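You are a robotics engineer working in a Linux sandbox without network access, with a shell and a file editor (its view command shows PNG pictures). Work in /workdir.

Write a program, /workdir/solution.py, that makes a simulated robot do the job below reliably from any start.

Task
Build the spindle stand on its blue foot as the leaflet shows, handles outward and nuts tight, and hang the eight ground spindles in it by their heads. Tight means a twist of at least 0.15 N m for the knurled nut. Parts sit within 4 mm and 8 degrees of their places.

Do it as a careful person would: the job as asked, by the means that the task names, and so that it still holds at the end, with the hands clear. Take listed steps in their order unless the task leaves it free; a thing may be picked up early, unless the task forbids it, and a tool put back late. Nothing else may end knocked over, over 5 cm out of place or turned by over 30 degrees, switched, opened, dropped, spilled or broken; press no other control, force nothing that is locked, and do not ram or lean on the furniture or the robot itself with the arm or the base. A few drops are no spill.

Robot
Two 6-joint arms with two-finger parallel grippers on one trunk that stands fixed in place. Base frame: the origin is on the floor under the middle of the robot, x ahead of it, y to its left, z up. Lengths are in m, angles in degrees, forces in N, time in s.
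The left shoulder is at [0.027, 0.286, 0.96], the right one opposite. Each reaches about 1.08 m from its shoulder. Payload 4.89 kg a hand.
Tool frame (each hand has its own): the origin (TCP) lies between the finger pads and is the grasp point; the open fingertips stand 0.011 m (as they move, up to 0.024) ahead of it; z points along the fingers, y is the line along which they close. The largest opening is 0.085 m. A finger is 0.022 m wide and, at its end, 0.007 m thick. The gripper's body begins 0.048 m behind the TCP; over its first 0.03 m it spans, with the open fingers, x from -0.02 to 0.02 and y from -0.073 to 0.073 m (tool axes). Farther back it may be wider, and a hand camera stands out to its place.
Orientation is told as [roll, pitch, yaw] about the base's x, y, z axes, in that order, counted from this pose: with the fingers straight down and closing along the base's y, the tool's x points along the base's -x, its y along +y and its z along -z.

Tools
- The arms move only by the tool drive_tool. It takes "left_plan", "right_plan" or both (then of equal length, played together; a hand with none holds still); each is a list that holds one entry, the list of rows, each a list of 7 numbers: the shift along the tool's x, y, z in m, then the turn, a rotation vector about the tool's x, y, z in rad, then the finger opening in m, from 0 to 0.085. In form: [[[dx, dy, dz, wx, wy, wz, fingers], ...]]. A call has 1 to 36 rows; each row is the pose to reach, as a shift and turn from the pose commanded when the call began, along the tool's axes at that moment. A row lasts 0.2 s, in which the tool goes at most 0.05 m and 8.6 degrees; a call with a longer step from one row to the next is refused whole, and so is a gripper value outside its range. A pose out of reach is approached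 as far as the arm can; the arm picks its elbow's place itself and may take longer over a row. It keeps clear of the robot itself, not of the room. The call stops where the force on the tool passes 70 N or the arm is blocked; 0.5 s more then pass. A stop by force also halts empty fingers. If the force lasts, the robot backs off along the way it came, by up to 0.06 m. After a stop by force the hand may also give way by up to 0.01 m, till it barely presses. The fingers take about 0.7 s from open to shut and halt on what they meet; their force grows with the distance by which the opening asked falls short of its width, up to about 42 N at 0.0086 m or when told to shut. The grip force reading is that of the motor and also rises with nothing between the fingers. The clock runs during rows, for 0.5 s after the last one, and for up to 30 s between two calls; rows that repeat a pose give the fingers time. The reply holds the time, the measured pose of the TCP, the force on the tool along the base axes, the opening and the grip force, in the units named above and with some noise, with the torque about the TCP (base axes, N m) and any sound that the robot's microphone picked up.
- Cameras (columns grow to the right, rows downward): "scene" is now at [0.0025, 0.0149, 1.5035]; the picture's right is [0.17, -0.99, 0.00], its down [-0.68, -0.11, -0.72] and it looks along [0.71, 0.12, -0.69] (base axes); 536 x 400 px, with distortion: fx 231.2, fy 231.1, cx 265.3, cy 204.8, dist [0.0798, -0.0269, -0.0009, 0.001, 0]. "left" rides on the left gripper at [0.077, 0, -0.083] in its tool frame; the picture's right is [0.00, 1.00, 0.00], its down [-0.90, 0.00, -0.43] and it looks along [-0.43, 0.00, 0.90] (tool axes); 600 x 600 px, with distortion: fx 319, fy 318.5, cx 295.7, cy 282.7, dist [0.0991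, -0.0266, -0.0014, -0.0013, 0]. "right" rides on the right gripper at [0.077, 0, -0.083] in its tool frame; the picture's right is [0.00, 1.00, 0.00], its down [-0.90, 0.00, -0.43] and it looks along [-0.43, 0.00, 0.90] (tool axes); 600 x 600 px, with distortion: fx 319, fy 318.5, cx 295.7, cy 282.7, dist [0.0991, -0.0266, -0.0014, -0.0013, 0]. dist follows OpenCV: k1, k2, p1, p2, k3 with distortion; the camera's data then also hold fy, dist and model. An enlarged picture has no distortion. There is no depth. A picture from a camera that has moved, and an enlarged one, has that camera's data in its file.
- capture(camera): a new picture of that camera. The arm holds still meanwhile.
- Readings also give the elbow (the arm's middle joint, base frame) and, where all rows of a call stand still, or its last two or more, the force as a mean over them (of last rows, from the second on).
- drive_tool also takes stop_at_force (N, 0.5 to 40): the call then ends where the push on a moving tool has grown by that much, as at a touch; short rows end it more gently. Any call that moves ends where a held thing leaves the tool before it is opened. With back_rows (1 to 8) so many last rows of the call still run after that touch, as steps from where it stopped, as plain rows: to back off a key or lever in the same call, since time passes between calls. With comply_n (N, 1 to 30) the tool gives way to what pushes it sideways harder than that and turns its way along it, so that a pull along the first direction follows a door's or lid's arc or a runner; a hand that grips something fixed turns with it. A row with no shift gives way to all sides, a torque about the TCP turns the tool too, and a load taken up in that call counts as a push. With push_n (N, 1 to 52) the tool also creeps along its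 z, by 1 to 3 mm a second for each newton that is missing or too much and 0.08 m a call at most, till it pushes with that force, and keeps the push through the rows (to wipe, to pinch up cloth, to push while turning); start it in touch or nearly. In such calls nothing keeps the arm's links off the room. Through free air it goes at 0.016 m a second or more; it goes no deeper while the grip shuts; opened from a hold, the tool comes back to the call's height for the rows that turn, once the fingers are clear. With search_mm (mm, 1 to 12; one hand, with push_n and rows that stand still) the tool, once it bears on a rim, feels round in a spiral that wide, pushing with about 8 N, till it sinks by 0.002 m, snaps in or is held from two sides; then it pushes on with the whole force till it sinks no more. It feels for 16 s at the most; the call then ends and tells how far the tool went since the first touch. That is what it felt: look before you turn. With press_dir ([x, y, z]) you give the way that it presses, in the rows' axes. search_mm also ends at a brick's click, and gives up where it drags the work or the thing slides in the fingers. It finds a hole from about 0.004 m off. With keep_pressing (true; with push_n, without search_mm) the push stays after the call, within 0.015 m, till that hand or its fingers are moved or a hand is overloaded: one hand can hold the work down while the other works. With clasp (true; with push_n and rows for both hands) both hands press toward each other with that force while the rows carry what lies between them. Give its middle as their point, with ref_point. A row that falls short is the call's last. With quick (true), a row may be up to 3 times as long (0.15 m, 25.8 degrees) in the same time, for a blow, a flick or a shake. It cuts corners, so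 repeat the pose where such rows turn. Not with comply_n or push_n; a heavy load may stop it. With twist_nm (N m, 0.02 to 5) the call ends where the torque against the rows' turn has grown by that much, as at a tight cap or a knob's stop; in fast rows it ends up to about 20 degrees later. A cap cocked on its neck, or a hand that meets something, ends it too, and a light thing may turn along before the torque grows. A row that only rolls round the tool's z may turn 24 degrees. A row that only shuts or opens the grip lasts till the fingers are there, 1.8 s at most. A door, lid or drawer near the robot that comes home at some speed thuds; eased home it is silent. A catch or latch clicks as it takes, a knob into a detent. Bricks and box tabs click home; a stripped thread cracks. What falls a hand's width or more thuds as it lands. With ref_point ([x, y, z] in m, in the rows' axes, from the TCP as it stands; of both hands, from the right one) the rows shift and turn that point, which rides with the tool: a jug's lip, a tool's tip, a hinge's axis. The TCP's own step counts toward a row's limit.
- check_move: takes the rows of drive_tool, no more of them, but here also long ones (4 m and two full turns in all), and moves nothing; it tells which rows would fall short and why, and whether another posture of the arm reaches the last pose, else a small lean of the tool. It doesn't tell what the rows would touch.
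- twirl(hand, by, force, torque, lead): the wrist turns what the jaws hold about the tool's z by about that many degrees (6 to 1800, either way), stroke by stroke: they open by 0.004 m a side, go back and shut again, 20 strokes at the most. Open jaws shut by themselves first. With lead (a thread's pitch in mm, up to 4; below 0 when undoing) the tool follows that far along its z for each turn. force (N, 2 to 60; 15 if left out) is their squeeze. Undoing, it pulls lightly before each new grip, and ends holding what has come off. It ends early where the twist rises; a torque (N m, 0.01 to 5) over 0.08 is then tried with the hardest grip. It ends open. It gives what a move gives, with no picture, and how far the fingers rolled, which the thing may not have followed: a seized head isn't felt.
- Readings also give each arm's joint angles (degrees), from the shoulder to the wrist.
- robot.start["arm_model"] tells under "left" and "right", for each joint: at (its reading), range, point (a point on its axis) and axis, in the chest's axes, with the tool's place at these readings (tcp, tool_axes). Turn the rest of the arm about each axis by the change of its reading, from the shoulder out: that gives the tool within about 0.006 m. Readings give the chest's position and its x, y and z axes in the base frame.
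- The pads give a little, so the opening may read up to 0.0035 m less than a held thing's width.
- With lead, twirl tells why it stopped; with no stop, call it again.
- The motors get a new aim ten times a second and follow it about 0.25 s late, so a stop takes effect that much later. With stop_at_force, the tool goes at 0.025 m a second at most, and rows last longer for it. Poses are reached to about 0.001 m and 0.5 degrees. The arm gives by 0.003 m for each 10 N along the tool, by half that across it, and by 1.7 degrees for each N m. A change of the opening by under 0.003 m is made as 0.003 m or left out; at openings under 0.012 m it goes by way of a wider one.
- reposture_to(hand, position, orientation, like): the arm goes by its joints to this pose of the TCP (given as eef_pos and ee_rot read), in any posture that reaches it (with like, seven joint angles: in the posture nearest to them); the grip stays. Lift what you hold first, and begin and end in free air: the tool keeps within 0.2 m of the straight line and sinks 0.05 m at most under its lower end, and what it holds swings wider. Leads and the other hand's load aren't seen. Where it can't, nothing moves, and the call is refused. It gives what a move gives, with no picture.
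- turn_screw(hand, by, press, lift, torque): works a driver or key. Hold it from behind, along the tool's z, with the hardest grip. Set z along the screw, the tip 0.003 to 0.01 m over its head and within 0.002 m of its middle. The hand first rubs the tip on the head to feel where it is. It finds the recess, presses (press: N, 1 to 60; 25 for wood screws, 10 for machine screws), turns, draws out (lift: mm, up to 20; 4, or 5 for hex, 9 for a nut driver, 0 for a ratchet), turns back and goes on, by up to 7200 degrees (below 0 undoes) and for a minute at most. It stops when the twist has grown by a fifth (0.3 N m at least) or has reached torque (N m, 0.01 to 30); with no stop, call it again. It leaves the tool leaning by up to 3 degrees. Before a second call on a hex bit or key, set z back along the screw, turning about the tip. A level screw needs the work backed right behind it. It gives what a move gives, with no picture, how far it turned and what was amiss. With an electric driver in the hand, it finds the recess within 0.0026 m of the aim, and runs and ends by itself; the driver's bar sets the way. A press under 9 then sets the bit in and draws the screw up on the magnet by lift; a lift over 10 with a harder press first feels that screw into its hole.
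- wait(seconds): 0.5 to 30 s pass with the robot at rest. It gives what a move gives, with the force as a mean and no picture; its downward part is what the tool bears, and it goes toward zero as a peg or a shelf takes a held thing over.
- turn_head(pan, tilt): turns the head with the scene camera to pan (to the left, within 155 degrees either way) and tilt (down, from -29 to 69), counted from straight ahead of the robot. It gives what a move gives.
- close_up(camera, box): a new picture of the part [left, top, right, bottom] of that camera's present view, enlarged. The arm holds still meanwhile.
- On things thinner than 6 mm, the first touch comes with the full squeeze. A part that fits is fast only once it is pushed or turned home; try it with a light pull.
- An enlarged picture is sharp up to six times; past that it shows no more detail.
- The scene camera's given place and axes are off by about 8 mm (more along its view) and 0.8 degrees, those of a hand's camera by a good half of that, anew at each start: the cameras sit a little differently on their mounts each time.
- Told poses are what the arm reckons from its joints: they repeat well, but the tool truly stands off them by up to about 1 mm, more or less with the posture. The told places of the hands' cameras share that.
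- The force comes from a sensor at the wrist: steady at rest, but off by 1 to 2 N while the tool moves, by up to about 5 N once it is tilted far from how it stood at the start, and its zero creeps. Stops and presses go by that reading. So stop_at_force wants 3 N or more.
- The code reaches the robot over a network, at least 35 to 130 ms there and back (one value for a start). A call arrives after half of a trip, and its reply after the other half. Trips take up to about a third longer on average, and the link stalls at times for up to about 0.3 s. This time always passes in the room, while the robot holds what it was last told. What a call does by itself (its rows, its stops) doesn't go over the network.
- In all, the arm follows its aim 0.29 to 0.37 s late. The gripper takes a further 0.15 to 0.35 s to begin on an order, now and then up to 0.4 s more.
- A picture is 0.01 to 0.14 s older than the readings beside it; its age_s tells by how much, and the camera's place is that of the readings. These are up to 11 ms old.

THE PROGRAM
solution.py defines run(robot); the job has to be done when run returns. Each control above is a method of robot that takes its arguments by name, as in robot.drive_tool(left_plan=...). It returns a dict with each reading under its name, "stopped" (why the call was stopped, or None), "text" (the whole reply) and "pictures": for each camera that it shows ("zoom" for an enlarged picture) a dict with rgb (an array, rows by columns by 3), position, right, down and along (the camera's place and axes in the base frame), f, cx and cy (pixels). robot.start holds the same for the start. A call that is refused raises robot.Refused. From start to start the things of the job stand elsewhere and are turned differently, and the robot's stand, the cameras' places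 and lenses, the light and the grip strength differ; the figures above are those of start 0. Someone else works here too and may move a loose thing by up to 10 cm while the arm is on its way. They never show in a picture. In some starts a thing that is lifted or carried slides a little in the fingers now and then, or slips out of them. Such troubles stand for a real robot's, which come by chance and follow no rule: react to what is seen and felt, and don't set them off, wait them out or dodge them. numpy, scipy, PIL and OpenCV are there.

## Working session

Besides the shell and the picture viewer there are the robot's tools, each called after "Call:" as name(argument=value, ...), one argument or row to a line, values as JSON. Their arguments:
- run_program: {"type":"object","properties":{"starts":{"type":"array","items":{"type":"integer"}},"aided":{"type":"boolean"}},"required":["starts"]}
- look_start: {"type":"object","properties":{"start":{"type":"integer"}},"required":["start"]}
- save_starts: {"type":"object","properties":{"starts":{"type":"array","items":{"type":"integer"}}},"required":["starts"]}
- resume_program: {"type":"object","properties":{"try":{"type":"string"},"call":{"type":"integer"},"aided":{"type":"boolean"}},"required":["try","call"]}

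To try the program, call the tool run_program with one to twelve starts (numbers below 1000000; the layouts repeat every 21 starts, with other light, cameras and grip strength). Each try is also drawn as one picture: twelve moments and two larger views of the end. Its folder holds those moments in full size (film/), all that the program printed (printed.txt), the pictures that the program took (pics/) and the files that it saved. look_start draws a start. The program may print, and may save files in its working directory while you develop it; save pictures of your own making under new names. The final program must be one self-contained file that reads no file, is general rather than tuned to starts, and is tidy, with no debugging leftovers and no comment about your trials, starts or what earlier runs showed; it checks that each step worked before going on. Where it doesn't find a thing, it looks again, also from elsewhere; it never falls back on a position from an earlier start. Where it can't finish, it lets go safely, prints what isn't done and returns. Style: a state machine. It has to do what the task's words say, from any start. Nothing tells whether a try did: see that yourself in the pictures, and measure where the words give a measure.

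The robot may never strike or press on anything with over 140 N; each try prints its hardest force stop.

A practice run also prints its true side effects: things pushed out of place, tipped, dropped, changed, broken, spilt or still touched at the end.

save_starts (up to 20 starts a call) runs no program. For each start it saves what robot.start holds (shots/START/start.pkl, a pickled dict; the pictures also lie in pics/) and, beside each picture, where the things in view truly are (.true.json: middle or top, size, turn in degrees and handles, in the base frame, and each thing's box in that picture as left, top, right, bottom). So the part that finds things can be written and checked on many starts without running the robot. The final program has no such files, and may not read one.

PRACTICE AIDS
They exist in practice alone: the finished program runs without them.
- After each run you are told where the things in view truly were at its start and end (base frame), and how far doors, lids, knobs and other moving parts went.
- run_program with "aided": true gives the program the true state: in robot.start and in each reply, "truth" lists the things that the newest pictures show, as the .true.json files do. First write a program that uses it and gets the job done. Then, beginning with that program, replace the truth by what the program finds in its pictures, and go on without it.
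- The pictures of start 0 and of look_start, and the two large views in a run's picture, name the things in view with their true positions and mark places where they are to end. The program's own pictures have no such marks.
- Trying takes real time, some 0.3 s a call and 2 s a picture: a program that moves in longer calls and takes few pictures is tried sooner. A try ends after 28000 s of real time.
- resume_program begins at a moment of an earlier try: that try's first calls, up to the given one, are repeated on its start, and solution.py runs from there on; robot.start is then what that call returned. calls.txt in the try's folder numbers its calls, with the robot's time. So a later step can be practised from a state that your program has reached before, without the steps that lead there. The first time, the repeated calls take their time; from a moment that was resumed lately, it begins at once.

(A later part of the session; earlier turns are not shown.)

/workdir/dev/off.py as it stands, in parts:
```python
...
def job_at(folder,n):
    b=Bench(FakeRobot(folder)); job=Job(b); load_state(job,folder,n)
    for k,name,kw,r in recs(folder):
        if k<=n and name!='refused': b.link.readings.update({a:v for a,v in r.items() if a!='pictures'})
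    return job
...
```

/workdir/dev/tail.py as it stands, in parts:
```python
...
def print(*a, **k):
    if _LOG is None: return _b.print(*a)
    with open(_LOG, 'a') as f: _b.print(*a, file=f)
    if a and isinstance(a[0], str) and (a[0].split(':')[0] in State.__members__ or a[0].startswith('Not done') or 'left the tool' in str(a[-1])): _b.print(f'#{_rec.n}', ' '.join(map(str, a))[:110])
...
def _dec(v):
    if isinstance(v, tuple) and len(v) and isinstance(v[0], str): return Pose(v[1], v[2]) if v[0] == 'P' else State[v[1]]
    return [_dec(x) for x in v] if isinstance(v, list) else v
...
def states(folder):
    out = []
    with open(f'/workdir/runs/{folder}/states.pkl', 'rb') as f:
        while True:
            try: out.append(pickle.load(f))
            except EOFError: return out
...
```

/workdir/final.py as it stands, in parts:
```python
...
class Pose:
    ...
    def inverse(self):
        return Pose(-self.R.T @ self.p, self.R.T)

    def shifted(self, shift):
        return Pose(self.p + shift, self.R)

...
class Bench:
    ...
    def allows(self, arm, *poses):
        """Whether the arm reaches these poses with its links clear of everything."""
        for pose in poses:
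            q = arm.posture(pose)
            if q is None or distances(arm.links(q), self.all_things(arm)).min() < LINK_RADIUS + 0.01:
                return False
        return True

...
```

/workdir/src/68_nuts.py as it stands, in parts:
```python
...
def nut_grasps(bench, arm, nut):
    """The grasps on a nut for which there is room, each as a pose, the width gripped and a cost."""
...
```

```bash
cd /workdir && cat dev/off.py dev/nd.py dev/x4.py dev/inject.py dev/tail.py
```

```text
"""offline helpers: exec the sources, load recorded views"""
import glob,sys,time
exec(''.join(open(f).read() for f in sorted(glob.glob('/workdir/src/*.py')))+open('/workdir/dev/tail.py').read())
_cache={}
def recs(folder):
    if folder not in _cache: _cache[folder]=records(folder)
    return _cache[folder]
def view(folder,n,mount=np.zeros(6),side=None):
    acc={}
    for k,name,kw,r in recs(folder):
        acc.update(r)
        if k==n and r.get('pictures'):
            side=side or kw.get('camera'); r=with_pics(folder,acc)
            pic=r['pictures'].get('zoom') or r['pictures'][side]
            if side=='scene': v=View(pic)
            else:
                tool=Pose(r[side+'_eef_pos'],Rotation.from_euler('xyz',r[side+'_ee_rot'],degrees=True).as_matrix()@FINGERS_DOWN)
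                v=View(pic,mount,1.0,tool,r[side+'_width'])
            v.reply=r; return v
def oldview(f,mount=np.zeros(6),side='left'):
    pic,r,_=pickle.load(open(f'/workdir/runs/{f}.pkl','rb'))
    tool=Pose(r[side+'_eef_pos'],Rotation.from_euler('xyz',r[side+'_ee_rot'],degrees=True).as_matrix()@FINGERS_DOWN)
    return View(pic,mount,1.0,tool,r[side+'_width'])
def draw(v,items=(),k=1,mask=False,gain=1.3,label=None):
    im=np.clip(v.image*gain,0,255).astype(np.uint8)
    if mask: im[cv2.morphologyEx(v.clear,cv2.MORPH_GRADIENT,np.ones((2,2),np.uint8))>0]=(0,255,255)
    im=cv2.resize(im,None,fx=k,fy=k,interpolation=cv2.INTER_CUBIC)
    for j,it in enumerate(items):
        P=seen_from(v,it[0],it[1]).placed(it[1]).points if isinstance(it,tuple) else np.reshape(it,(-1,3))
        for u in np.clip(v.project(P),-1e3,1e4): cv2.circle(im,(int(round(((u[0]+.5)*k-.5)*16)),int(round(((u[1]+.5)*k-.5)*16))),16,[(255,0,0),(0,255,0),(255,0,255)][j%3],-1,cv2.LINE_AA,4)
    im=np.ascontiguousarray(im[::-1,::-1])
    if label: cv2.putText(im,str(label),(4,16),0,0.5,(255,255,255),1)
    return im
def show(ims,nc=3,S=None):
    S=S or max(max(i.shape[:2]) for i in ims); a=[]
    for im in ims:
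        if im.ndim==2: im=np.dstack([im]*3)
        im=np.clip(im,0,255).astype(np.uint8); k=S/max(im.shape[:2])
        if k!=1: im=cv2.resize(im,None,fx=k,fy=k,interpolation=cv2.INTER_AREA if k<1 else cv2.INTER_CUBIC)
        c=np.zeros((S,S,3),np.uint8); c[:im.shape[0],:im.shape[1]]=im[:S,:S]; a.append(c)
    while len(a)%nc: a.append(np.zeros((S,S,3),np.uint8))
    cv2.imwrite('/workdir/pics/m.png',np.vstack([np.hstack(a[i:i+nc]) for i in range(0,len(a),nc)])[:,:,::-1])
M0=np.r_[np.array([-2.8112,3.3612,-6.7835])/1000,np.radians([0.3903,0.1759,0.4389])]
def crop(v,items,point,half=30,k=6,gain=1.5):
    im=draw(v,items,k=k,gain=gain); u=v.project(point); x,y=(im.shape[1]-u[0]*k,im.shape[0]-u[1]*k)
    return im[max(0,int(y-half*k)):int(y+half*k),max(0,int(x-half*k)):int(x+half*k)]
def calls(folder,a,b,side='left'):
    for k,name,kw,r in recs(folder):
        if a<=k<=b:
            pl=[len(v[0]) for n,v in kw.items() if n.endswith('_plan')]
            sd=[n[:-5] for n in kw if n.endswith('_plan')]; sd=sd[0] if sd else side
            o={n:v for n,v in kw.items() if not n.endswith('_plan')}
            print(k,name,sd if pl else '',pl or '',o or '',*([r['clock'],r[sd+'_eef_pos'],r[sd+'_ee_rot'],'F',r[sd+'_force'],'w',r[sd+'_width'],r[sd+'_joint angles']] if sd+'_eef_pos' in r else []),extra(r)[:160] if name!='close_up' else '')
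def truths(folder,a,b,word=''):
    for k,name,kw,r in recs(folder):
        if a<=k<=b and r.get('truth') and r.get('pictures'):
            print(k,[(t['name'].split()[-1],t['centre'],t['yaw'],t['tilt']) for t in r['truth'] if word in t['name']])
class FakeRobot:
    Refused=Exception
    def __init__(s,folder): s.start=with_pics(folder,recs(folder)[0][3])
def job_at(folder,n):
    b=Bench(FakeRobot(folder)); job=Job(b); load_state(job,folder,n)
    for k,name,kw,r in recs(folder):
        if k<=n and name!='refused': b.link.readings.update({a:v for a,v in r.items() if a!='pictures'})
    return job
def seen(folder,n):
    """the view of call n with the calibration known then"""
    b=job_at(folder,n).bench; side=[kw['camera'] for k,name,kw,r in recs(folder) if k==n and 'camera' in kw][0]; a=getattr(b,side)
    v=view(folder,n,a.mount); v.image*=a.gains; return v
exec(open('dev/off.py').read())
import re
for f in sorted(glob.glob(f'runs/{sys.argv[1]}_start*')):
    f=f.split('/')[1]; L=open(f'runs/{f}/log.txt').read().split('\n')
    for i,l in enumerate(L):
        m=re.match(r'#(\d+) INJECTED left \[(.*)\]',l)
        if m and (L[i+1].startswith('SET_NUT') or L[i+2].startswith('SET_NUT')):
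            n=int(m[1]); b=job_at(f,n).bench; p=b.stand.inverse()(np.array(m[2].split(),float)-[0,0,NUT_UNDER_TOOL])
            old=[b.stand.inverse()(x.p) for x in b.loose_nuts]; out=''
            for l2 in L[i+2:]:
                if 'INJECTED' in l2: break
                m2=re.match(r'#\d+ nut \[(.*?)\] \[(.*?)\] (\S+) (\S+)',l2)
                if m2:
                    q=b.stand.inverse()(np.array(m2[1].split(),float))
                    if all(norm(level(q-o))>0.015 for o in old): out+=f'{np.round(q*1000).astype(int).tolist()} tilt {float(m2[3]):.0f} sc {m2[4]}'; break
                if re.match(r'#\d+ review',l2) and len(re.findall(r'\[(.*?)\]',l2)[2].split(',') if re.findall(r'\[(.*?)\]',l2)[2] else [])>len(b.nuts_on): out+='ON STUD '; break
                if l2.startswith('FIND_NUT'): out+='(notmade) '
            print(f[-3:],n,np.round(p*1000).astype(int).tolist(),'->',out)
def run(robot):
    globals()['MOST_SETBACKS'] = 5
    job = Job(begin(robot)); S = State; L = 'left'
    skip('spindle'); quick()
    hit = (L, 4, 21)
    campaign(job, {S.FETCH_PLATE: [(L, 20, 40)] if START % 2 else [], S.SET_NUT: [hit, hit, None] * 4}, 1000)
# ---- injected drops (development only)
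START = int(os.getcwd().split('start')[-1]) if 'start' in os.getcwd() else 0
INJ = dict(side=None, rows=0)
_drive = Arm.drive
def inj_drive(self, poses, origin=None, **options):
    moving = any(norm(p.p - self.pose.p) > 0.002 for p in poses)
    if INJ['side'] == self.side and self.opening == 0 and self.width > 0.004 and moving:
        if INJ['rows'] < len(poses) or 'stop_at_force' in options:
            k = min(INJ['rows'], len(poses) - 1) if 'stop_at_force' not in options else 0
            INJ['side'] = None
            use = poses[:k + 2] if 'stop_at_force' not in options else [self.pose] * 2
            use = use + use[-1:] * 2
            plan = self.plan(use, origin or self.pose)
            for row in plan[self.side + '_plan'][0][k:]: row[6] = min(self.width + 0.022, 0.085)
            self.link.call('drive_tool', **plan)
            note('INJECTED', self.side, self.pose.p)
            self.opening = min(self.width, 0.085)
            self.link.call('wait', seconds=1.5)
            self.load = NO_LOAD
            raise Setback('injected drop')
        INJ['rows'] -= len(poses)
    return _drive(self, poses, origin, **options)
Arm.drive = inj_drive
def step(job):
    checkpoint(job)
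    try: job.state = getattr(job, job.state.name.lower())()
    except Exception as e:
        if not isinstance(e, Setback): note(__import__('traceback').format_exc())
        print(f'{job.state.name}: {e}'); job.state = job.after_setback()
def until(job, *states):
    while job.state not in states + (State.END,): step(job)

def quick_tighten(bench, corner):
    arm = bench.left
    bench.link.call("twirl", hand="left", by=200, force=15, torque=TIGHT, lead=1)
    arm.opening = arm.width
    arm.shift(0.04 * Z)
def quick():
    globals()['tighten_nut'] = quick_tighten
    real = nut_on_stud
    globals()['nut_on_stud'] = lambda view, seat: None if real(view, seat) is None else 0.0
def skip(*names):
    real = Job.left_to_do
    Job.left_to_do = lambda self: [(s, n, 0 if n in names else c) for s, n, c in real(self)]
def campaign(job, sched, most=1500):
    """sched: state -> list of None or (side, lo, hi), used up one per visit"""
    rng = np.random.default_rng(START); n0 = _rec.n
    while job.state is not State.END and _rec.n - n0 < most:
        todo = sched.get(job.state)
        if todo and INJ['side'] is None:
            t = todo.pop(0)
            if t: INJ.update(side=t[0], rows=int(rng.integers(t[1], t[2]))); note('ARMED', INJ)
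        was = job.state; step(job)
        if job.state is State.RECOVER or was in (State.SEAT_LEG, State.SEAT_PLATE, State.SEAT_HANDLE, State.SET_NUT, State.PASS_SPINDLE, State.HANG_SPINDLE): INJ['side'] = None
    b = job.bench
    _b.print('RESULT', b.legs_in, b.plate_on, b.handles_on, b.nuts_on, b.spindles_in)

# ======== development only
import pickle, os, time as _time
np.set_printoptions(precision=4, suppress=True, linewidth=200)
Arm.force = property(lambda s: s.reading("force"))
class Recorder:
    def __init__(s, robot):
        s._r = robot; s.start = robot.start; s.Refused = robot.Refused; s.n = 0; s.log = []
        s._save('start', {}, robot.start)
    def _save(s, name, kw, r):
        r = dict(r); pics = {}
        for k, p in r.get('pictures', {}).items():
            p = dict(p); f = f'i{s.n:04d}_{k}.png'; cv2.imwrite(f, p['rgb'][:, :, ::-1]); p['rgb'] = f; pics[k] = p
        r['pictures'] = pics
        with open('rec.pkl', 'ab') as f: pickle.dump((s.n, name, kw, r), f)
    def __getattr__(s, name):
        def f(**kw):
            try: r = getattr(s._r, name)(**kw)
            except s.Refused as e:
                with open('rec.pkl', 'ab') as g: pickle.dump((s.n, 'refused', kw, {'text': str(e)}), g)
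                raise
            s.n += 1; s._save(name, kw, r)
            x = extra(r)
            if x and x != 'every row is in reach' and name not in ('close_up', 'twirl') and (not x.startswith('stopped in row') or '|' in x): print(f'   [{s.n} {name}]', x[:400])
            return r
        return f
def extra(r):
    skip = ('stops so far', 'left_', 'right_', 'clock', 'chest', 'head', 'left joints', 'right joints', 'pictures', 'truth', 'taken')
    return ' | '.join(l for l in r['text'].split('\n') if l and not l.startswith(skip))
def info(a, tag=''):
    l = a.link.readings; d = a.side
    print(f"{tag:12s}#{a.link.robot.n} t={l['clock']} p={l[d+'_eef_pos']} r={l[d+'_ee_rot']} F={l[d+'_force']} T={l[d+'_wrist_torque']} w={l[d+'_width']} g={l[d+'_gripper_force']}", 'STOP' if l['stopped'] else '')
def truth(link, name):
    return [(t['centre'], t['yaw'], t['tilt']) for t in link.readings.get('truth') or [] if name in t['name']]
def records(folder):
    out = []
    with open(f'/workdir/runs/{folder}/rec.pkl', 'rb') as f:
        while True:
            try: out.append(pickle.load(f))
            except EOFError: return out
def with_pics(folder, r):
    r = dict(r); r['pictures'] = {k: dict(p, rgb=cv2.imread(f'/workdir/runs/{folder}/' + p['rgb'])[:, :, ::-1].copy()) for k, p in r['pictures'].items()}
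    return r
class Resumed:
    def __init__(s, robot, folder):
        s._r = robot; s.now = robot.start; s.start = with_pics(folder, records(folder)[0][3]); s.Refused = robot.Refused
    def __getattr__(s, n): return getattr(s._r, n)
def resumed(robot, folder, n):
    r = Resumed(robot, folder); rec = Recorder(r); rec.n = n; link = Link(rec); link.readings.update(r.now)
    return link
_rec = None
import builtins as _b
_LOG = None if os.getcwd() == '/workdir' else 'log.txt'
def print(*a, **k):
    if _LOG is None: return _b.print(*a)
    with open(_LOG, 'a') as f: _b.print(*a, file=f)
    if a and isinstance(a[0], str) and (a[0].split(':')[0] in State.__members__ or a[0].startswith('Not done') or 'left the tool' in str(a[-1])): _b.print(f'#{_rec.n}', ' '.join(map(str, a))[:110])
def note(*a):
    print(f'#{_rec.n if _rec else 0}', *[round(x, 4) if isinstance(x, float) else x for x in a])
def begin(robot):
    global _rec
    _rec = Recorder(robot); return Bench(_rec)
def save(bench, name):
    d = {k: v for k, v in vars(bench).items() if k not in ('link', 'left', 'right')}
    enc = lambda v: ('P', v.p, v.R) if isinstance(v, Pose) else [enc(x) for x in v] if isinstance(v, list) else v
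    d = {k: enc(v) for k, v in d.items()}
    pickle.dump((_rec.n, d, [(a.mount, a.gains, a.opening, a.top) for a in (bench.left, bench.right)]), open(f'state_{name}.pkl', 'wb'))
    print('SAVED', name, _rec.n)
def restore(robot, folder, name):
    global _rec
    n, d, arms = pickle.load(open(f'/workdir/runs/{folder}/state_{name}.pkl', 'rb'))
    r = Resumed(robot, folder); _rec = Recorder(r); _rec.n = n; b = Bench(_rec); b.link.readings.update(r.now)
    dec = lambda v: Pose(v[1], v[2]) if isinstance(v, tuple) and len(v) == 3 and isinstance(v[0], str) else [dec(x) for x in v] if isinstance(v, list) else v
    for k, v in d.items():
        if k != 'top': setattr(b, k, dec(v))
    for a, s in zip((b.left, b.right), arms): a.mount, a.gains, a.opening, a.top = (*s, 0.74)[:4]
    return b
def _enc(v): return ('P', v.p, v.R) if isinstance(v, Pose) else ('S', v.name) if isinstance(v, State) else [_enc(x) for x in v] if isinstance(v, list) else v
def _dec(v):
    if isinstance(v, tuple) and len(v) and isinstance(v[0], str): return Pose(v[1], v[2]) if v[0] == 'P' else State[v[1]]
    return [_dec(x) for x in v] if isinstance(v, list) else v
_t0 = _time.time()
def checkpoint(job):
    b = job.bench
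    d = dict(job={k: _enc(v) for k, v in vars(job).items() if k not in ('bench','turner')}, extra=[(_enc(a.last_grasp), a.load, _enc(a.failed_grasps)) for a in (b.left, b.right)], turner=job.turner and job.turner.side,
             bench={k: _enc(v) for k, v in vars(b).items() if k not in ('link', 'left', 'right')},
             arms=[(a.mount, a.gains, a.opening, a.top) for a in (b.left, b.right)])
    with open('states.pkl', 'ab') as f: pickle.dump((_rec.n, d), f)
    print(f"== #{_rec.n} {job.state.name} t={b.link.readings['clock']:.0f} real={_time.time()-_t0:.0f} cpu={_time.process_time():.0f}", flush=True)
def states(folder):
    out = []
    with open(f'/workdir/runs/{folder}/states.pkl', 'rb') as f:
        while True:
            try: out.append(pickle.load(f))
            except EOFError: return out
def load_state(job, folder, n):
    d = [d for k, d in states(folder) if k <= n][-1]; b = job.bench
    for k, v in d['job'].items(): setattr(job, k, _dec(v))
    for k, v in d['bench'].items(): setattr(b, k, _dec(v))
    for a, s in zip((b.left, b.right), d['arms']): a.mount, a.gains, a.opening, a.top = s
    for a, s in zip((b.left, b.right), d.get('extra', [])): a.last_grasp, a.load, a.failed_grasps = _dec(s[0]), s[1], _dec(s[2])
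    job.turner = getattr(b, d.get('turner') or 'right')
    if 'failures' not in d['job']: job.failures = [job.failed] * job.setbacks
def resume_job(robot, folder, n):
    global _rec
    r = Resumed(robot, folder); _rec = Recorder(r); _rec.n = n; b = Bench(_rec); b.link.readings.update(r.now)
    job = Job(b); load_state(job, folder, n); return job
```

```bash
cd /workdir && python3 dev/nd.py 035 2>&1 | head -70; grep -n "" runs/035_start112/log.txt | awk -F: '$1>0' | sed -n '/#483 INJECTED/,+45p' | cut -c1-230
```

```text
112 313 [137, -55, 147] -> [139, 45, -22] tilt 90 sc 0.7097
112 380 [206, -22, 106] -> [208, -24, -13] tilt 3 sc 0.7833
112 483 [61, 0, 163] -> 
112 530 [59, 2, 161] -> (notmade) [240, -26, -13] tilt 3 sc 0.8337
112 703 [58, 0, 162] -> [57, 2, 116] tilt 2 sc 0.8173
112 761 [-92, -50, 142] -> ON STUD 
113 379 [166, -16, 127] -> [168, -25, -22] tilt 90 sc 0.8168
113 527 [16, 14, 160] -> 
113 623 [265, -40, 46] -> [153, -13, -28] tilt 180 sc 0.8596
113 721 [60, 0, 162] -> ON STUD 
113 837 [36, -1, 163] -> [33, -1, 117] tilt 2 sc 0.7777
113 899 [-9, -17, 160] -> [5, -8, 116] tilt 2 sc 0.7609
114 310 [201, -38, 98] -> [212, -42, -12] tilt 1 sc 0.7879
114 354 [15, 15, 160] -> [254, -52, -12] tilt 90 sc 0.8205
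114 496 [83, 34, 158] -> [254, -51, -13] tilt 2 sc 0.7742
114 566 [197, -37, 115] -> [205, -101, -13] tilt 3 sc 0.8239
114 655 [37, 0, 163] -> [36, 1, 117] tilt 2 sc 0.7989
114 705 [-95, -50, 156] -> ON STUD 
115 353 [60, -1, 163] -> [260, -41, -14] tilt 3 sc 0.7756
115 424 [177, -25, 134] -> (notmade) 
115 545 [199, -31, 109] -> (notmade) [215, -35, -13] tilt 2 sc 0.7934
115 640 [147, -20, 162] -> [91, 114, -22] tilt 87 sc 0.7176
115 794 [105, -9, 167] -> [116, -10, 114] tilt 57 sc 0.6652
116 408 [153, -6, 154] -> (notmade) (notmade) 
116 536 [228, -54, 78] -> [246, -59, -12] tilt 3 sc 0.765
116 648 [96, -5, 171] -> (notmade) [476, -119, -22] tilt 90 sc 0.7351
116 812 [83, 33, 158] -> [74, 21, 116] tilt 3 sc 0.7176
117 329 [-29, 29, 160] -> 
117 376 [210, -30, 98] -> ON STUD 
117 508 [233, -15, 82] -> ON STUD 
117 553 [198, -12, 106] -> ON STUD 
117 856 [71, -1, 166] -> [-10, 24, 116] tilt 2 sc 0.8266
117 913 [96, -50, 143] -> ON STUD 
118 352 [165, -10, 146] -> [171, 8, -27] tilt 178 sc 0.7897
118 439 [61, 1, 163] -> (notmade) [278, -63, -11] tilt 90 sc 0.8274
118 627 [177, -11, 134] -> [171, -44, -22] tilt 2 sc 0.7693
118 696 [83, 33, 158] -> [62, -1, 117] tilt 2 sc 0.6514
118 818 [153, -16, 158] -> [180, -22, -27] tilt 177 sc 0.7785
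118 911 [192, -39, 118] -> [174, -43, -27] tilt 177 sc 0.8173
120 319 [157, -37, 150] -> [169, -42, -13] tilt 2 sc 0.7176
120 383 [16, 13, 161] -> (notmade) [242, -67, -13] tilt 4 sc 0.8023
120 538 [215, -64, 94] -> [223, -67, -13] tilt 3 sc 0.8246
120 585 [203, -60, 106] -> [227, -74, -13] tilt 90 sc 0.7604
120 691 [196, -43, 118] -> (notmade) [197, -44, -13] tilt 2 sc 0.7909
120 783 [135, -24, 159] -> [152, -40, -22] tilt 88 sc 0.7136
120 917 [94, -50, 156] -> [69, -51, 118] tilt 90 sc 0.6417
120 993 [60, 0, 161] -> 
121 379 [59, 0, 162] -> (notmade) [248, 0, -13] tilt 3 sc 0.8538
121 589 [141, 1, 162] -> [162, 2, -22] tilt 91 sc 0.5529
122 367 [60, -1, 162] -> 
122 414 [61, 1, 163] -> [250, -37, -13] tilt 2 sc 0.8173
122 527 [195, -26, 114] -> [230, -46, -13] tilt 90 sc 0.7811
122 595 [196, -27, 118] -> [235, -36, -18] tilt 178 sc 0.8562
123 329 [60, 0, 162] -> 
123 423 [60, 0, 163] -> (notmade) ON STUD 
123 593 [212, -20, 98] -> [229, -22, -13] tilt 1 sc 0.82
123 641 [95, 51, 155] -> [27, -13, 111] tilt 178 sc 0.792
123 880 [178, -21, 134] -> [187, -23, -13] tilt 2 sc 0.7611
123 929 [130, -13, 154] -> (notmade) [50, 19, 112] tilt 179 sc 0.7707
249:#483 INJECTED left [0.7451 0.116  0.954 ]
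250:SET_NUT: injected drop
251:== #484 RECOVER t=800 real=792 cpu=51
252:#490 rack [ 0.7704 -0.1186  0.7487] 6.0 0.7415
253:#495 stand by yellow 0.9151 [0.7444 0.1768 0.8787] -89.7514 0.5625
254:#497 nut on stud [-0.0855  0.0735 11.0356] 0.4474
255:#497 nut on stud [-0.146   0.0438  3.2479] 0.3867
256:#497   hangs [-2. -1.  0.] 0.05
257:#497   hangs [-1. -2.  0.] 0.05
258:#497   hangs [-1.4152 -2.0336  0.0242] 0.15
259:#497   hangs [-1.6564  1.4095 -0.0745] 0.15
260:#499 nut on stud [-0.2613  0.5251  5.7525] 0.8421
261:#499 nut on stud [-0.0454  0.0263  3.1054] 0.3684
262:#499   hangs [-2. -2.  0.] 0.05
263:#499   hangs [-2.  2.  0.] 0.0
264:#499   hangs [-2.1487  2.0498 -0.1134] 0.175
265:#499   hangs [-1.   0.5  0. ] 0.025
266:#499 review [0, 1, 2, 3] True [-1, 1] [0] [0] []
267:== #499 FIND_NUT t=820 real=809 cpu=52
268:#504 rack by block [ 0.0155 -0.251   0.    ] 0.0044 0.6667
269:#504 nuts [array([ 0.7188, -0.2455,  0.7567]), array([ 0.6708, -0.1555,  0.7567])]
270:#507 rack by block [1.0028 2.2163 0.    ] -0.0432 0.7396
271:#507 nuts [array([ 0.7188, -0.2455,  0.7567]), array([ 0.6708, -0.1555,  0.7567])]
272:#510 rack by block [ 0.2182 -2.4095  0.    ] 0.073 0.8333
273:#510 nuts [array([ 0.7188, -0.2455,  0.7567]), array([ 0.6708, -0.1555,  0.7567])]
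274:#519     nut guess [0.0316 0.     0.9995] 0.2 -> [-0.0252 -0.0385  0.9989] 0.0 0.78
275:#519     nut guess [-0.8883 -0.3823  0.2545] 0.3 -> [-0.8677 -0.3978  0.2982] 0.46 0.17
276:#519     nut guess [ 0.0938  0.0132 -0.9955] 0.32 -> [ 0.0384  0.025  -0.9989] 0.08 0.42
277:#519     nut guess [ 0.622   0.4402 -0.6475] 0.36 -> [ 0.6301  0.4387 -0.6407] 0.29 0.15
278:#519     nut guess [-0.6836 -0.2479  0.6865] 0.36 -> [-0.714  -0.2603  0.65  ] 0.68 0.09
279:#519     nut guess [ 0.8096 -0.1104 -0.5765] 0.38 -> [ 0.8068 -0.1034 -0.5817] 0.19 0.15
280:#519 nut [ 0.6685 -0.1548  0.7599] [-0.0252 -0.0385  0.9989] 2.6343 0.7776
281:== #519 FETCH_NUT t=847 real=832 cpu=54
282:#524 nut close [2.0668 0.3104 0.    ] 0.9342
283:#528 ARMED {'side': 'left', 'rows': 18}
284:== #528 SET_NUT t=864 real=845 cpu=54
285:#530 INJECTED left [0.7466 0.1181 0.9523]
286:SET_NUT: injected drop
287:== #531 RECOVER t=872 real=854 cpu=55
288:#537 rack [ 0.7677 -0.1191  0.7487] 6.0 0.7421
289:#542 stand by yellow 0.891 [0.7444 0.177  0.8787] -89.8535 0.5972
290:#544 nut on stud [-0.0513  0.0036 11.6462] 0.4474
291:#544 nut on stud [-0.0891  0.0159  3.2568] 0.3553
292:#544   hangs [-2.  -1.5  0. ] 0.1
293:#544   hangs [-0.5 -1.   0. ] 0.05
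294:#544   hangs [-1.4458 -2.0458  0.0197] 0.15
```

```bash
cd /workdir && sed -n '/#530 INJECTED/,$p' runs/035_start112/log.txt | grep -v "nut guess\|hangs\|rack by block" | cut -c1-200 | head -150
```

```text
#530 INJECTED left [0.7466 0.1181 0.9523]
SET_NUT: injected drop
== #531 RECOVER t=872 real=854 cpu=55
#537 rack [ 0.7677 -0.1191  0.7487] 6.0 0.7421
#542 stand by yellow 0.891 [0.7444 0.177  0.8787] -89.8535 0.5972
#544 nut on stud [-0.0513  0.0036 11.6462] 0.4474
#544 nut on stud [-0.0891  0.0159  3.2568] 0.3553
#546 nut on stud [-0.5564  0.5733  6.1472] 0.8421
#546 nut on stud [-0.0114 -0.0274 -0.0623] 0.4342
#546 review [0, 1, 2, 3] True [-1, 1] [0] [0] []
== #546 FIND_NUT t=892 real=872 cpu=56
#551 nuts [array([ 0.7181, -0.244 ,  0.7567])]
#554 nuts [array([ 0.7181, -0.244 ,  0.7567]), array([0.5521, 0.158 , 0.7567])]
#557 nuts [array([ 0.7181, -0.244 ,  0.7567]), array([0.5521, 0.158 , 0.7567])]
FIND_NUT: the nut could not be made out
== #585 RECOVER t=955 real=926 cpu=58
#591 rack [ 0.768  -0.1189  0.7487] 6.0 0.7492
#596 stand by yellow 0.8869 [0.7444 0.177  0.8787] -89.8679 0.6319
#598 nut on stud [-0.0863 -0.0843 11.8516] 0.4737
#598 nut on stud [-0.0331  0.0432  3.1194] 0.3947
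#600 nut on stud [-0.5392  0.5861  6.0736] 0.8421
#600 nut on stud [ 0.1197 -0.1365 -0.3281] 0.4079
#600 review [0, 1, 2, 3] True [-1, 1] [0] [0] []
== #600 FIND_NUT t=980 real=947 cpu=59
#605 nuts [array([ 0.7184, -0.2438,  0.7567])]
#608 nuts [array([ 0.7184, -0.2438,  0.7567])]
#611 nuts [array([ 0.7184, -0.2438,  0.7567])]
#620 nut [ 0.7172 -0.2436  0.7599] [-0.0282 -0.0347  0.999 ] 2.5635 0.773
== #620 TURN_NUT t=1007 real=972 cpu=61
#620 plan 0.0 pick [ 0.0315  0.0314 -0.999 ] 0.022 [-0.    0.   17.51] place lean 0 [ 0.  0. -1.] [-0.046   0.06    0.0115] 0.2645 1
#625 nut close [-0.5984 -0.2739  0.1095] 0.9211
#633 set down [ 0.1206 -0.0704 -1.769 ] [ 0.3 -0.8 -0.5]
== #635 FIND_NUT t=1038 real=1007 cpu=66
#644 nut [ 0.7194 -0.0632  0.76  ] [-0.0441 -0.028   0.9986] 2.9961 0.8337
== #644 FETCH_NUT t=1054 real=1020 cpu=67
#649 nut close [2.0417 0.2121 0.    ] 0.9342
== #653 SET_NUT t=1072 real=1034 cpu=67
#657 stand by plate [-0.2776 -0.104   0.    ] 0.0989 0.8256
#658 nut in hand [0.1536 0.3275 0.0013]
#663 on stud [-0.0156 -0.8341  4.7981] [0.1 1.4 0.2]
== #663 TIGHTEN_NUT t=1085 real=1054 cpu=67
== #665 FIND_NUT t=1104 real=1110 cpu=67
#670 nuts []
#673 nuts []
#676 nuts []
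#681 nuts [array([0.745 , 0.1309, 0.8887]), array([0.7413, 0.0875, 0.8887]), array([0.7245, 0.0996, 0.8887])]
#693 nut [0.7469 0.1196 0.8898] [-0.0107  0.0165  0.9998] 1.1262 0.5271
== #693 FETCH_NUT t=1142 real=1141 cpu=70
#698 nut close [ 0.4693 -0.5887  0.    ] 0.9867
#701 ARMED {'side': 'left', 'rows': 15}
== #701 SET_NUT t=1156 real=1154 cpu=70
#703 INJECTED left [0.744  0.1186 0.9531]
SET_NUT: injected drop
== #704 RECOVER t=1164 real=1160 cpu=70
#710 rack [ 0.768  -0.119   0.7487] 6.0 0.7529
#715 stand by yellow 0.8805 [0.7444 0.177  0.8787] -89.8043 0.5972
#717 nut on stud [0.1043 0.58   4.5225] 0.8553
#717 nut on stud [-0.0365  0.0039  9.0745] 0.3158
#719 nut on stud [-0.3174  0.2727  4.8566] 0.8421
#719 nut on stud [-0.0138 -0.0016  0.0317] 0.3816
#719 review [0, 1, 2, 3] True [-1, 1] [0, 1] [0, 1] []
== #719 FIND_NUT t=1184 real=1178 cpu=72
#724 nuts []
#727 nuts []
#730 nuts []
#735 nuts [array([0.7441, 0.1247, 0.8887]), array([0.7176, 0.1078, 0.8887])]
#744 nut [0.7468 0.1202 0.8891] [-0.0377 -0.0193  0.9991] 2.4295 0.8173
== #744 FETCH_NUT t=1214 real=1203 cpu=73
#747 nut close [-0.2369 -0.0802  0.    ] 0.9474
#754 ARMED {'side': 'left', 'rows': 17}
== #754 SET_NUT t=1228 real=1216 cpu=73
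#758 stand by plate [ 0.395  -0.2001  0.    ] 0.589 0.6173
#759 nut in hand [0.0245 0.6964 0.0031]
#761 INJECTED left [0.6936 0.2693 0.9334]
SET_NUT: injected drop
== #762 RECOVER t=1238 real=1226 cpu=74
#768 rack [ 0.7676 -0.1191  0.7487] 6.0 0.75
#773 stand by yellow 0.8694 [0.7445 0.1772 0.8787] -89.9204 0.5972
#775 nut on stud [0.1471 0.5775 4.8293] 0.8421
#775 nut on stud [ 0.01   -0.0279  3.3567] 0.3289
#777 nut on stud [-0.3219  0.4145  4.9333] 0.8158
#777 nut on stud [-0.5122 -0.0095  8.8923] 0.9211
#777 review [0, 1, 2, 3] True [-1, 1] [0, 1, 2] [0, 1] []
== #777 TIGHTEN_NUT t=1259 real=1242 cpu=75
== #779 FIND_NUT t=1263 real=1246 cpu=75
#784 nuts []
#787 nuts []
#790 nuts []
#795 nuts [array([0.7175, 0.1071, 0.8887])]
#804 nut [0.7166 0.1036 0.8901] [-0.5184  0.8551 -0.0002] 90.0124 0.6654
== #804 TURN_NUT t=1300 real=1281 cpu=78
TURN_NUT: there is no way to take hold of the nut
== #804 RECOVER t=1300 real=1281 cpu=78
#811 rack [ 0.7679 -0.1191  0.7487] 6.0 0.7499
#816 stand by yellow 0.858 [0.7444 0.177  0.8787] -89.8577 0.5972
#818 nut on stud [0.0832 0.61   4.5092] 0.8947
#818 nut on stud [-0.0299  0.0554  8.9078] 0.2763
#820 nut on stud [-0.2898  0.291   4.9609] 0.8158
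#820 nut on stud [-0.2279 -0.2216 10.6297] 0.9474
#820 review [0, 1, 2, 3] True [-1, 1] [0, 1, 2] [0, 1, 2] []
== #820 FIND_NUT t=1322 real=1301 cpu=80
#825 nuts []
#828 nuts []
#831 nuts []
#836 nuts [array([0.7169, 0.1067, 0.8887])]
#845 nut [0.7165 0.1036 0.8905] [-0.5247  0.8513 -0.0015] 90.0871 0.6362
== #845 TURN_NUT t=1352 real=1326 cpu=81
TURN_NUT: there is no way to take hold of the nut
== #845 RECOVER t=1352 real=1326 cpu=82
#851 rack [ 0.7678 -0.1192  0.7487] 6.0 0.754
#856 stand by yellow 0.8679 [0.7445 0.1772 0.8787] -89.8384 0.625
#858 nut on stud [0.083  0.5309 4.7014] 0.8421
#858 nut on stud [0.001  0.0328 8.9883] 0.3067
#860 nut on stud [-0.3421  0.33    4.9406] 0.8158
#860 nut on stud [-0.3621 -0.0567  8.808 ] 0.9211
#860 review [0, 1, 2, 3] True [-1, 1] [0, 1, 2] [0, 1, 2] []
== #860 FIND_NUT t=1373 real=1344 cpu=83
#865 nuts []
#868 nuts []
#871 nuts []
#876 nuts [array([0.7173, 0.108 , 0.8887])]
#885 nut [0.7167 0.1034 0.8899] [-0.5257  0.8506  0.0039] 89.7789 0.6367
== #885 TURN_NUT t=1402 real=1371 cpu=85
TURN_NUT: there is no way to take hold of the nut
== #885 RECOVER t=1402 real=1372 cpu=85
#891 rack [ 0.7679 -0.1193  0.7487] 6.0 0.748
#896 stand by yellow 0.8597 [0.7445 0.1771 0.8787] -89.8476 0.5764
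#898 nut on stud [0.1021 0.5814 4.6267] 0.8553
#898 nut on stud [0.0678 0.0059 3.0176] 0.3026
#900 nut on stud [-0.3067  0.3699  5.0592] 0.8421
#900 nut on stud [-0.291  -0.1579 10.6316] 0.9474
#900 review [0, 1, 2, 3] True [-1, 1] [0, 1, 2] [0, 1, 2] []
== #900 FIND_NUT t=1423 real=1390 cpu=87
#905 nuts []
#908 nuts []
#911 nuts []
#916 nuts [array([0.7174, 0.1078, 0.8887])]
#925 nut [0.7166 0.1034 0.8903] [-0.5208  0.8532  0.0288] 88.3485 0.6928
== #925 TURN_NUT t=1453 real=1415 cpu=88
TURN_NUT: there is no way to take hold of the nut
== #925 RECOVER t=1453 real=1416 cpu=89
#931 rack [ 0.768  -0.1192  0.7487] 6.0 0.7514
#936 stand by yellow 0.8613 [0.7443 0.177  0.8787] -89.8326 0.5278
#938 nut on stud [0.2927 0.3845 3.9773] 0.8684
#938 nut on stud [-0.0486  0.0422  8.8477] 0.3026
#940 nut on stud [-0.3134  0.3448  5.0952] 0.8553
#940 nut on stud [-0.201  -0.2015 10.7797] 0.9342
#940 review [0, 1, 2, 3] True [-1, 1] [0, 1, 2] [0, 1, 2] []
== #940 FIND_NUT t=1474 real=1432 cpu=90
#945 nuts []
```

```bash
cd /workdir && cat > /tmp/a.py <<'EOF'
exec(open('dev/off.py').read())
for f,n in (('035_start112',804),('035_start115',837),('035_start116',928),('035_start121',673)):
    sts=[(k,d) for k,d in states(f) if d['job']['state'][1]=='TURN_NUT' and k>=n-30]
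    k=sts[0][0] if sts[0][0]>=n-1 else [s for s in sts if s[0]>=n-1][0][0]
    job=job_at(f,k); 
    d=[d for kk,d in states(f) if kk==k and d['job']['state'][1]=='TURN_NUT'][0]
    b=job.bench; nut=_dec(d['job']['nut']); arm=getattr(b,d['turner'])
    print(f,k,arm.side,'nut',b.stand.inverse()(nut.p)*1e3,b.stand.R.T@nut.R[:,2],'stand',b.stand.p,b.stand.yaw,'rack',b.rack.p,b.rack.yaw,'loose',[b.stand.inverse()(x.p) for x in b.loose_nuts],b.nuts_on)
    g=nut_grasps(b,arm,nut); print(' grasps',len(g))
    ok=[x for x in g if b.allows(arm,x[0],x[0].shifted(-0.03*x[0].R[:,2]),x[0].shifted(0.05*Z))]
    print(' allowed',len(ok))
    for x in sorted(ok,key=lambda x:x[2])[:3]: print('   ',x[0].R[:,2],x[0].R[:,1],x[1],x[2])
EOF
python3 /tmp/a.py; cat src/57_rods.py
```

```text
035_start112 804 left nut [ 73.5652 -27.9278 117.3923] [-0.8559 -0.5172 -0.0002] stand [0.7445 0.1772 0.7727] -89.92041421043547 rack [ 0.7719 -0.1191  0.7494] 6.641302832012322 loose [] [0, 1, 2]
 grasps 0
 allowed 0
035_start115 837 right nut [117.3835  -9.5208 113.8475] [-0.8341  0.0574  0.5487] stand [0.6543 0.1392 0.7734] -89.46765772254733 rack [ 0.6591 -0.1841  0.75  ] -2.545697771527369 loose [array([ 0.2127,  0.042 , -0.016 ]), array([ 0.2048,  0.0601, -0.016 ])] [0, 1]
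 grasps 0
 allowed 0
035_start116 928 right nut [116.7025  -6.6806 114.4926] [-0.7895 -0.0348  0.6128] stand [0.7381 0.2752 0.7728] -89.82874076785706 rack [ 0.7641 -0.0312  0.7503] 0.4018286986333725 loose [array([ 0.2062,  0.0294, -0.016 ]), array([ 0.1982,  0.0474, -0.016 ])] [0, 1]
 grasps 0
 allowed 0
035_start121 673 right nut [162.0977   2.5501 -22.3916] [ 0.9959 -0.0892 -0.0171] stand [0.7421 0.1782 0.7732] -90.0366054964845 rack [ 0.7831 -0.1306  0.7491] -5.6180026989904075 loose [array([ 0.4568,  0.018 , -0.016 ]), array([ 0.3549, -0.0681, -0.016 ])] []
 grasps 0
 allowed 0


# ---------------------------------------------------------------- legs and spindles that lie about


class Rod:
    """A kind of long steel part, made of pieces (length, width); its frame lies at its lower end, z along it."""

    def __init__(self, name, pieces, width, spins):
        self.name, self.width, self.spins = name, width, spins
        self.length = sum(length for length, _ in pieces)
        marks, start = [], 0.0
        for length, breadth in pieces:
            for z, side in product(np.arange(start + 0.003, start + length - 0.002, 0.005), (-1, 1)):
                marks += [(z, side * (breadth / 2 - 0.002), 1), (z, side * (breadth / 2 + 0.002), -1)]
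            start += length
        for inside, side in product((0.002, 0.004), (-0.001, 0.001)):
            marks += [(z, side, weight) for z, weight in ((inside, 1), (-inside, -1), (start - inside, 1), (start + inside, -1))]
        self.marks = np.array(marks)

    def middle(self, pose):
        return pose(self.length / 2 * Z)

    def reversed(self, pose):
        return pose @ Pose(self.length * Z, about(X, 180))

    def outline(self, pose):
        return pose(box_corners(0.008, 0.008, -0.002, self.length + 0.002))


LEG = Rod("leg", [(LEG_BAR, 0.014), (LEG_LENGTH - LEG_BAR, 0.005)], LEG_SIDE, range(0, 360, 90))
SPINDLE = Rod("spindle", [(SHANK, SHANK_WIDTH), (SPINDLE_LENGTH - SHANK, HEAD_WIDTH)], SHANK_WIDTH, range(0, 360, 15))
ROD_CLEARANCE = 0.009


def steel_map(view, known):
    """The picture as a map of how much each point looks like steel, without the known parts."""
    view = copy(view)
    red, blue, _ = tints(view.smooth(0.8))
    steel = np.clip((blue + 0.19) / 0.06, 0, 1) * (blue < 0.25) * (np.abs(red) < 0.17)
    steel = cv2.morphologyEx(steel, cv2.MORPH_OPEN, np.ones((3, 3))) - cv2.morphologyEx(steel, cv2.MORPH_OPEN, np.ones((41, 41)))
    view.image = cv2.GaussianBlur(steel, (0, 0), 0.8)
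    for corners in known:
        view.hide(corners)
    return view


def silhouette(maps, marks, starts, ends):
    """How well rods that run from these starts toward these ends fit the steel in the best three maps, up to 1."""
    along, scores = unit(ends - starts)[:, None], []
    for view in maps:
        across = unit(np.cross(along, starts[:, None] - view.pose.p))
        pixels = view.project(starts[:, None] + along * marks[:, :1] + across * marks[:, 1:2])
        scores.append(np.where(view.shows(pixels), sample(view.image, pixels), 0.3) @ marks[:, 2])
    return 2 * np.sort(scores, axis=0)[-3:].mean(0) / len(marks)


def rod_along(maps, rod, view, streak, top):
    """The two ends of the rod that one map shows as a streak and that fits all maps best; and its score."""
    heights = top + np.arange(0.003, 0.165, 0.004)[:, None]
    rays = streak([[-0.04, 0, 0], [0.04, 0, 0]]) - view.pose.p
    first, second = (view.pose.p + ray * (heights - view.pose.p[2]) / ray[2] for ray in rays)
    a, b = np.repeat(first, len(second), 0), np.tile(second, (len(first), 1))
    middles, along = (a + b) / 2, unit(b - a)
    plain = rod.marks[(rod.marks[:, 0] > 0.01) & (rod.marks[:, 0] < 0.07)]
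    line = silhouette(maps, plain, middles - 0.04 * along, middles).argmax()
    middles = middles[line] + np.arange(-0.07, 0.07, 0.003)[:, None] * along[line]
    fits, chance = [], np.random.default_rng(0)
    for way in (along[line], -along[line]):
        trials = middles[:, None] + np.outer([-0.5, 0.5], way) * rod.length
        for spread in (0.004, 0.003, 0.003, 0.002, 0.0015, 0.001, 0.0007, 0.0005):
            scores = silhouette(maps, rod.marks, trials[:, 0], trials[:, 1])
            ends = trials[np.argsort(-scores)[:6]].mean(0)
            trials = ends + spread * chance.normal(size=(200, 2, 3))
        fits.append((ends, scores.max()))
    return max(fits, key=lambda fit: fit[1])


def rods_in(maps, rod, centre, half, top):
    """The poses of the rods that the maps show round a place, each with its score; the best first."""
    fits, found = [], []
    for view, height in product(maps, (0.018, 0.11)):
        plan = Plan(at_height(centre, top + height), half, 0.002)
        steel, seen = plan.colours(view)
        votes = (2 * steel - 1) * seen
        for _ in range(2):
            streak, score = plan.match(votes, [(0.0, 0.0, 0.04, rod.width / 2)], range(0, 180, 4), 0.006)
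            votes[(np.abs(streak.inverse()(plan.points))[..., :2] < [0.1, rod.width]).all(-1)] = 0
            if score > 0.25:
                fits.append(rod_along(maps, rod, view, streak, top))
    for (start, end), score in sorted(fits, key=lambda fit: -fit[1]):
        along, middle = unit(end - start), (start + end) / 2
        aside = unit(np.cross(Z if abs(along[2]) < 0.8 else X, along))
        if norm(level(middle - centre)) < 1.2 * half and all(norm(middle - rod.middle(pose)) > 0.04 for pose, _ in found):
            found.append((Pose(start, np.column_stack([np.cross(aside, along), aside, along])), score))
    note(rod.name + "s", [(rod.middle(pose), pose.R[:, 2], round(score, 2)) for pose, score in found[:3]])
    return found


def steel_maps(bench, arm, target, distance):
    """Maps of the steel round a place, from all sides, without the parts that are where they belong."""
    legs = bench.standing_legs + [bench.stand @ leg_place(k) for k in bench.legs_in]
    spindles = [bench.rack @ SPINDLE_SLOTS[k] for k in bench.racked_spindles]
    spindles += [bench.stand @ spindle_place(k) for k in bench.spindles_in]
    leaflet = (bench.rack @ Pose([0.34, -0.04, 0]))(box_corners(0.08, 0.26, -0.01, 0.12))
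    known = [*map(LEG.outline, legs), *map(SPINDLE.outline, spindles), leaflet]
    return [steel_map(view, known) for view in bench.views(bench.call_up(arm), target, distance, FROM_ALL_ROUND)]


def resting_rods(bench, arm, rod, target, distance, half):
    """The rods that an arm's camera finds round a place, as far as they rest on something; each with its score."""
    found = rods_in(steel_maps(bench, arm, target, distance), rod, target, half, arm.top)
    return [(pose, score) for pose, score in found if pose(rod_points(rod.length))[:, 2].min() > arm.top - 0.012
            and distances(pose(rod_points(rod.length)), bench.all_things(arm)).min() < 0.025]


def find_rod(bench, rod):
    """Search the bench for a leg or a spindle that lies about, and measure it from near by; or None."""
    places = [(bench.left, bench.stand([0, 0.04, -FOOT_HEIGHT])), (bench.right, bench.rack([0.04, 0.04, 0]))]
    places = places[::1 if rod is LEG else -1]
    places += [(bench.left, bench.stand([-0.26, 0.04, -FOOT_HEIGHT])), (bench.right, bench.rack([0.04, -0.2, 0]))]
    for arm, target in places:
        for rough, score in resting_rods(bench, arm, rod, target, 0.33, 0.24)[:2]:
            if score > 0.3:
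                near = rod.middle(rough)
                eye = bench.nearer_arm(near)
                for pose, score in resting_rods(bench, eye, rod, near, 0.22, 0.07)[:1]:
                    if score > 0.42:
                        return pose.shifted((bench.top - eye.top) * Z)
    return None


def rod_hold(station, lean, bite, roll, width):
    """The hand's pose on an upright rod: leaning from straight down, its fingertips `bite` past the axis."""
    axes = tool_axes(0, lean, roll)
    return Pose(station * Z + (bite - fingertip_lead(width)) * axes[:, 2], axes)


def rod_grasps(bench, arm, rod, pose, ways):
    """The grasps on a loose rod for which there is room, the plainest first, each with its hold and width."""
    grasps, pose = [], pose.shifted((arm.top - bench.top) * Z)
    for (station, lean, bite, roll), spin in product(ways, rod.spins):
        width = HEAD_WIDTH if rod is SPINDLE and station > SHANK else rod.width
        hold = rod_hold(station, lean, bite, roll, width)
        grasp = pose @ Pose(np.zeros(3), about(Z, spin)) @ hold
        if grasp.R[2, 2] < -0.3 and not arm.failed_at(grasp):
            grasps.append((grasp, hold, width, 12 * abs(station - 0.07) - 60 * bite + 2 * grasp.R[2, 2] + abs(grasp.R[2, 1])))
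    things, roomy = among_nuts(bench, arm), []
    for grasp, hold, width, cost in grasps:
        gap = room([grasp, grasp.shifted(-0.02 * grasp.R[:, 2])], width + ROD_CLEARANCE, things).min()
        if gap > 0.0003:
            roomy.append((cost + 0.3 * cramp(gap), grasp, hold, width))
    for _, grasp, hold, width in sorted(roomy, key=lambda choice: choice[0]):
        if bench.allows(arm, grasp, grasp.shifted(-0.035 * grasp.R[:, 2]), grasp.shifted(0.07 * Z)):
            yield grasp, hold, width


def resting_pose(bench, arm, rod, held):
    """The hand's pose for laying a rod down: a leg in the foot's tray, a spindle in a free slot."""
    if rod is LEG:
        middles = [bench.stand @ Pose(-0.024 * Z, about(Z, turn)) for turn in (0, 180)]
        beds = [middle @ Pose(-0.075 * X, about(Y, 90)) for middle in middles]
    else:
        beds = [bench.rack @ slot for k, slot in reversed(list(enumerate(SPINDLE_SLOTS))) if k not in bench.racked_spindles]
        beds += [rod.reversed(bed) for bed in beds]
    hold = held.inverse()
    hold = Pose(np.zeros(3), about(Z, -heading(hold.R[:, 2] - 0.1 * hold.R[:, 0]))) @ hold
    for raised, bed, over in product((0, 15, 30, 45), beds, (0.002, 0.012)):
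        place = (bed @ Pose(np.zeros(3), about(Y, -raised)) @ hold).shifted(over * Z)
        if room([place], 0.024, bench.all_things(arm))[0] > 0.0003 and bench.allows(arm, place, place.shifted(0.05 * Z)):
            return place.shifted(-over * Z)
    raise Setback(f"there is no place to lay the {rod.name} down")


def take_rod(bench, arm, rod, grasp, hold, width):
    """Take a loose rod, down to what it lies on; returns its pose in the hand."""
    bench.go(bench.call_up(arm), grasp.shifted(-0.035 * grasp.R[:, 2]), width + ROD_CLEARANCE)
    take(arm, grasp.shifted(0.002 * grasp.R[:, 2]), 0.035, width, slack=0.005)
    held = Pose((arm.pose.inverse()(grasp.p) @ Z) * Z) @ hold.inverse()
    arm.load = held(rod_points(rod.length))
    lift(arm, 0.05 * Z, rod.name)
    return held


def way_into_the_open(bench, arm, pose):
    """The poses in which the shut fingertips draw one end of a lying rod farthest from all things."""
    things, choices = among_nuts(bench, arm), []
    walls = [(box, half) for box, half in things if box.p[2] + half[2] > pose(0.07 * Z)[2]]
    for station, angle, length in product((0.015, 0.118), range(0, 360, 15), (0.02, 0.04, 0.07, 0.11)):
        spots = pose(station * Z) + np.outer(np.arange(0, length, 0.005), about(Z, angle) @ X)
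        gaps = distances(spots, walls)
        on_bench = spots[-1, 0] > min(spots[0, 0], bench.rack.p[0] - 0.08)
        if on_bench and gaps.min() > min(gaps[0] - 0.001, 0.008) and gaps[-1] > gaps[0] + 0.008:
            choices.append((0.05 * length - min(gaps[-1], 0.035), spots))
    for (_, spots), head in product(sorted(choices, key=lambda choice: choice[0]), (0, 180, 90, 270)):
        way = [Pose(spot + (fingertip_lead(0) + 0.009) * Z, tool_axes(heading(pose.R[:, 2]) + head)) for spot in spots]
        if not arm.failed_at(way[0]) and room(way, 0, things).min() > 0.002 and bench.allows(arm, way[0], way[-1]):
            return way
    raise Setback("there is no way to get at the part")


def drag_rod(bench, rod, pose):
    """Press on a rod that lies too close to something to be gripped, and draw it into the open."""
    arm = bench.call_up(bench.nearer_arm(rod.middle(pose)))
    way = way_into_the_open(bench, arm, pose.shifted((arm.top - bench.top) * Z))
    note("drag", arm.side, way[0].p, way[-1].p)
    arm.failed_grasps.append(way[0])
    bench.go(arm, way[0].shifted(0.03 * Z), 0.015)
    arm.grip(0)
    arm.settle(way[0])
    arm.play(way[:1] * 6 + way, push_n=8)
    note("dragged", (arm.pose.p - way[-1].p) * 1e3, arm.force)
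    arm.shift(0.04 * Z, step=0.01)
    arm.grip(0.015)


def move_rod(bench, rod, pose):
    """Take a loose rod in any way and lay it where it can be taken in the right way; failing that, drag it clear."""
    stations = (0.07, 0.05, 0.09, 0.03, 0.012, 0.11 if rod is LEG else 0.126)
    ways = list(product(stations, range(60, 121, 10), (0.0, 0.003, 0.008), (0, 180)))
    for arm in sorted((bench.left, bench.right), key=lambda arm: norm(rod.middle(pose) - arm.base)):
        for grasp, hold, width in islice(rod_grasps(bench, arm, rod, pose, ways), 30):
            try:
                place = resting_pose(bench, arm, rod, hold.inverse())
            except Setback:
                continue
            if abs((place @ hold.inverse()).R[2, 2]) < 0.3:
                note("move rod", arm.side, hold.p, grasp.R[:, 2], place.p, place.R[:, 2])
                held = take_rod(bench, arm, rod, grasp, hold, width)
                return set_down(bench, arm, place @ hold.inverse() @ held.inverse())
    if abs(pose.R[2, 2]) > 0.3:
        raise Setback(f"there is no way to take hold of the {rod.name}")
    return drag_rod(bench, rod, pose)
```

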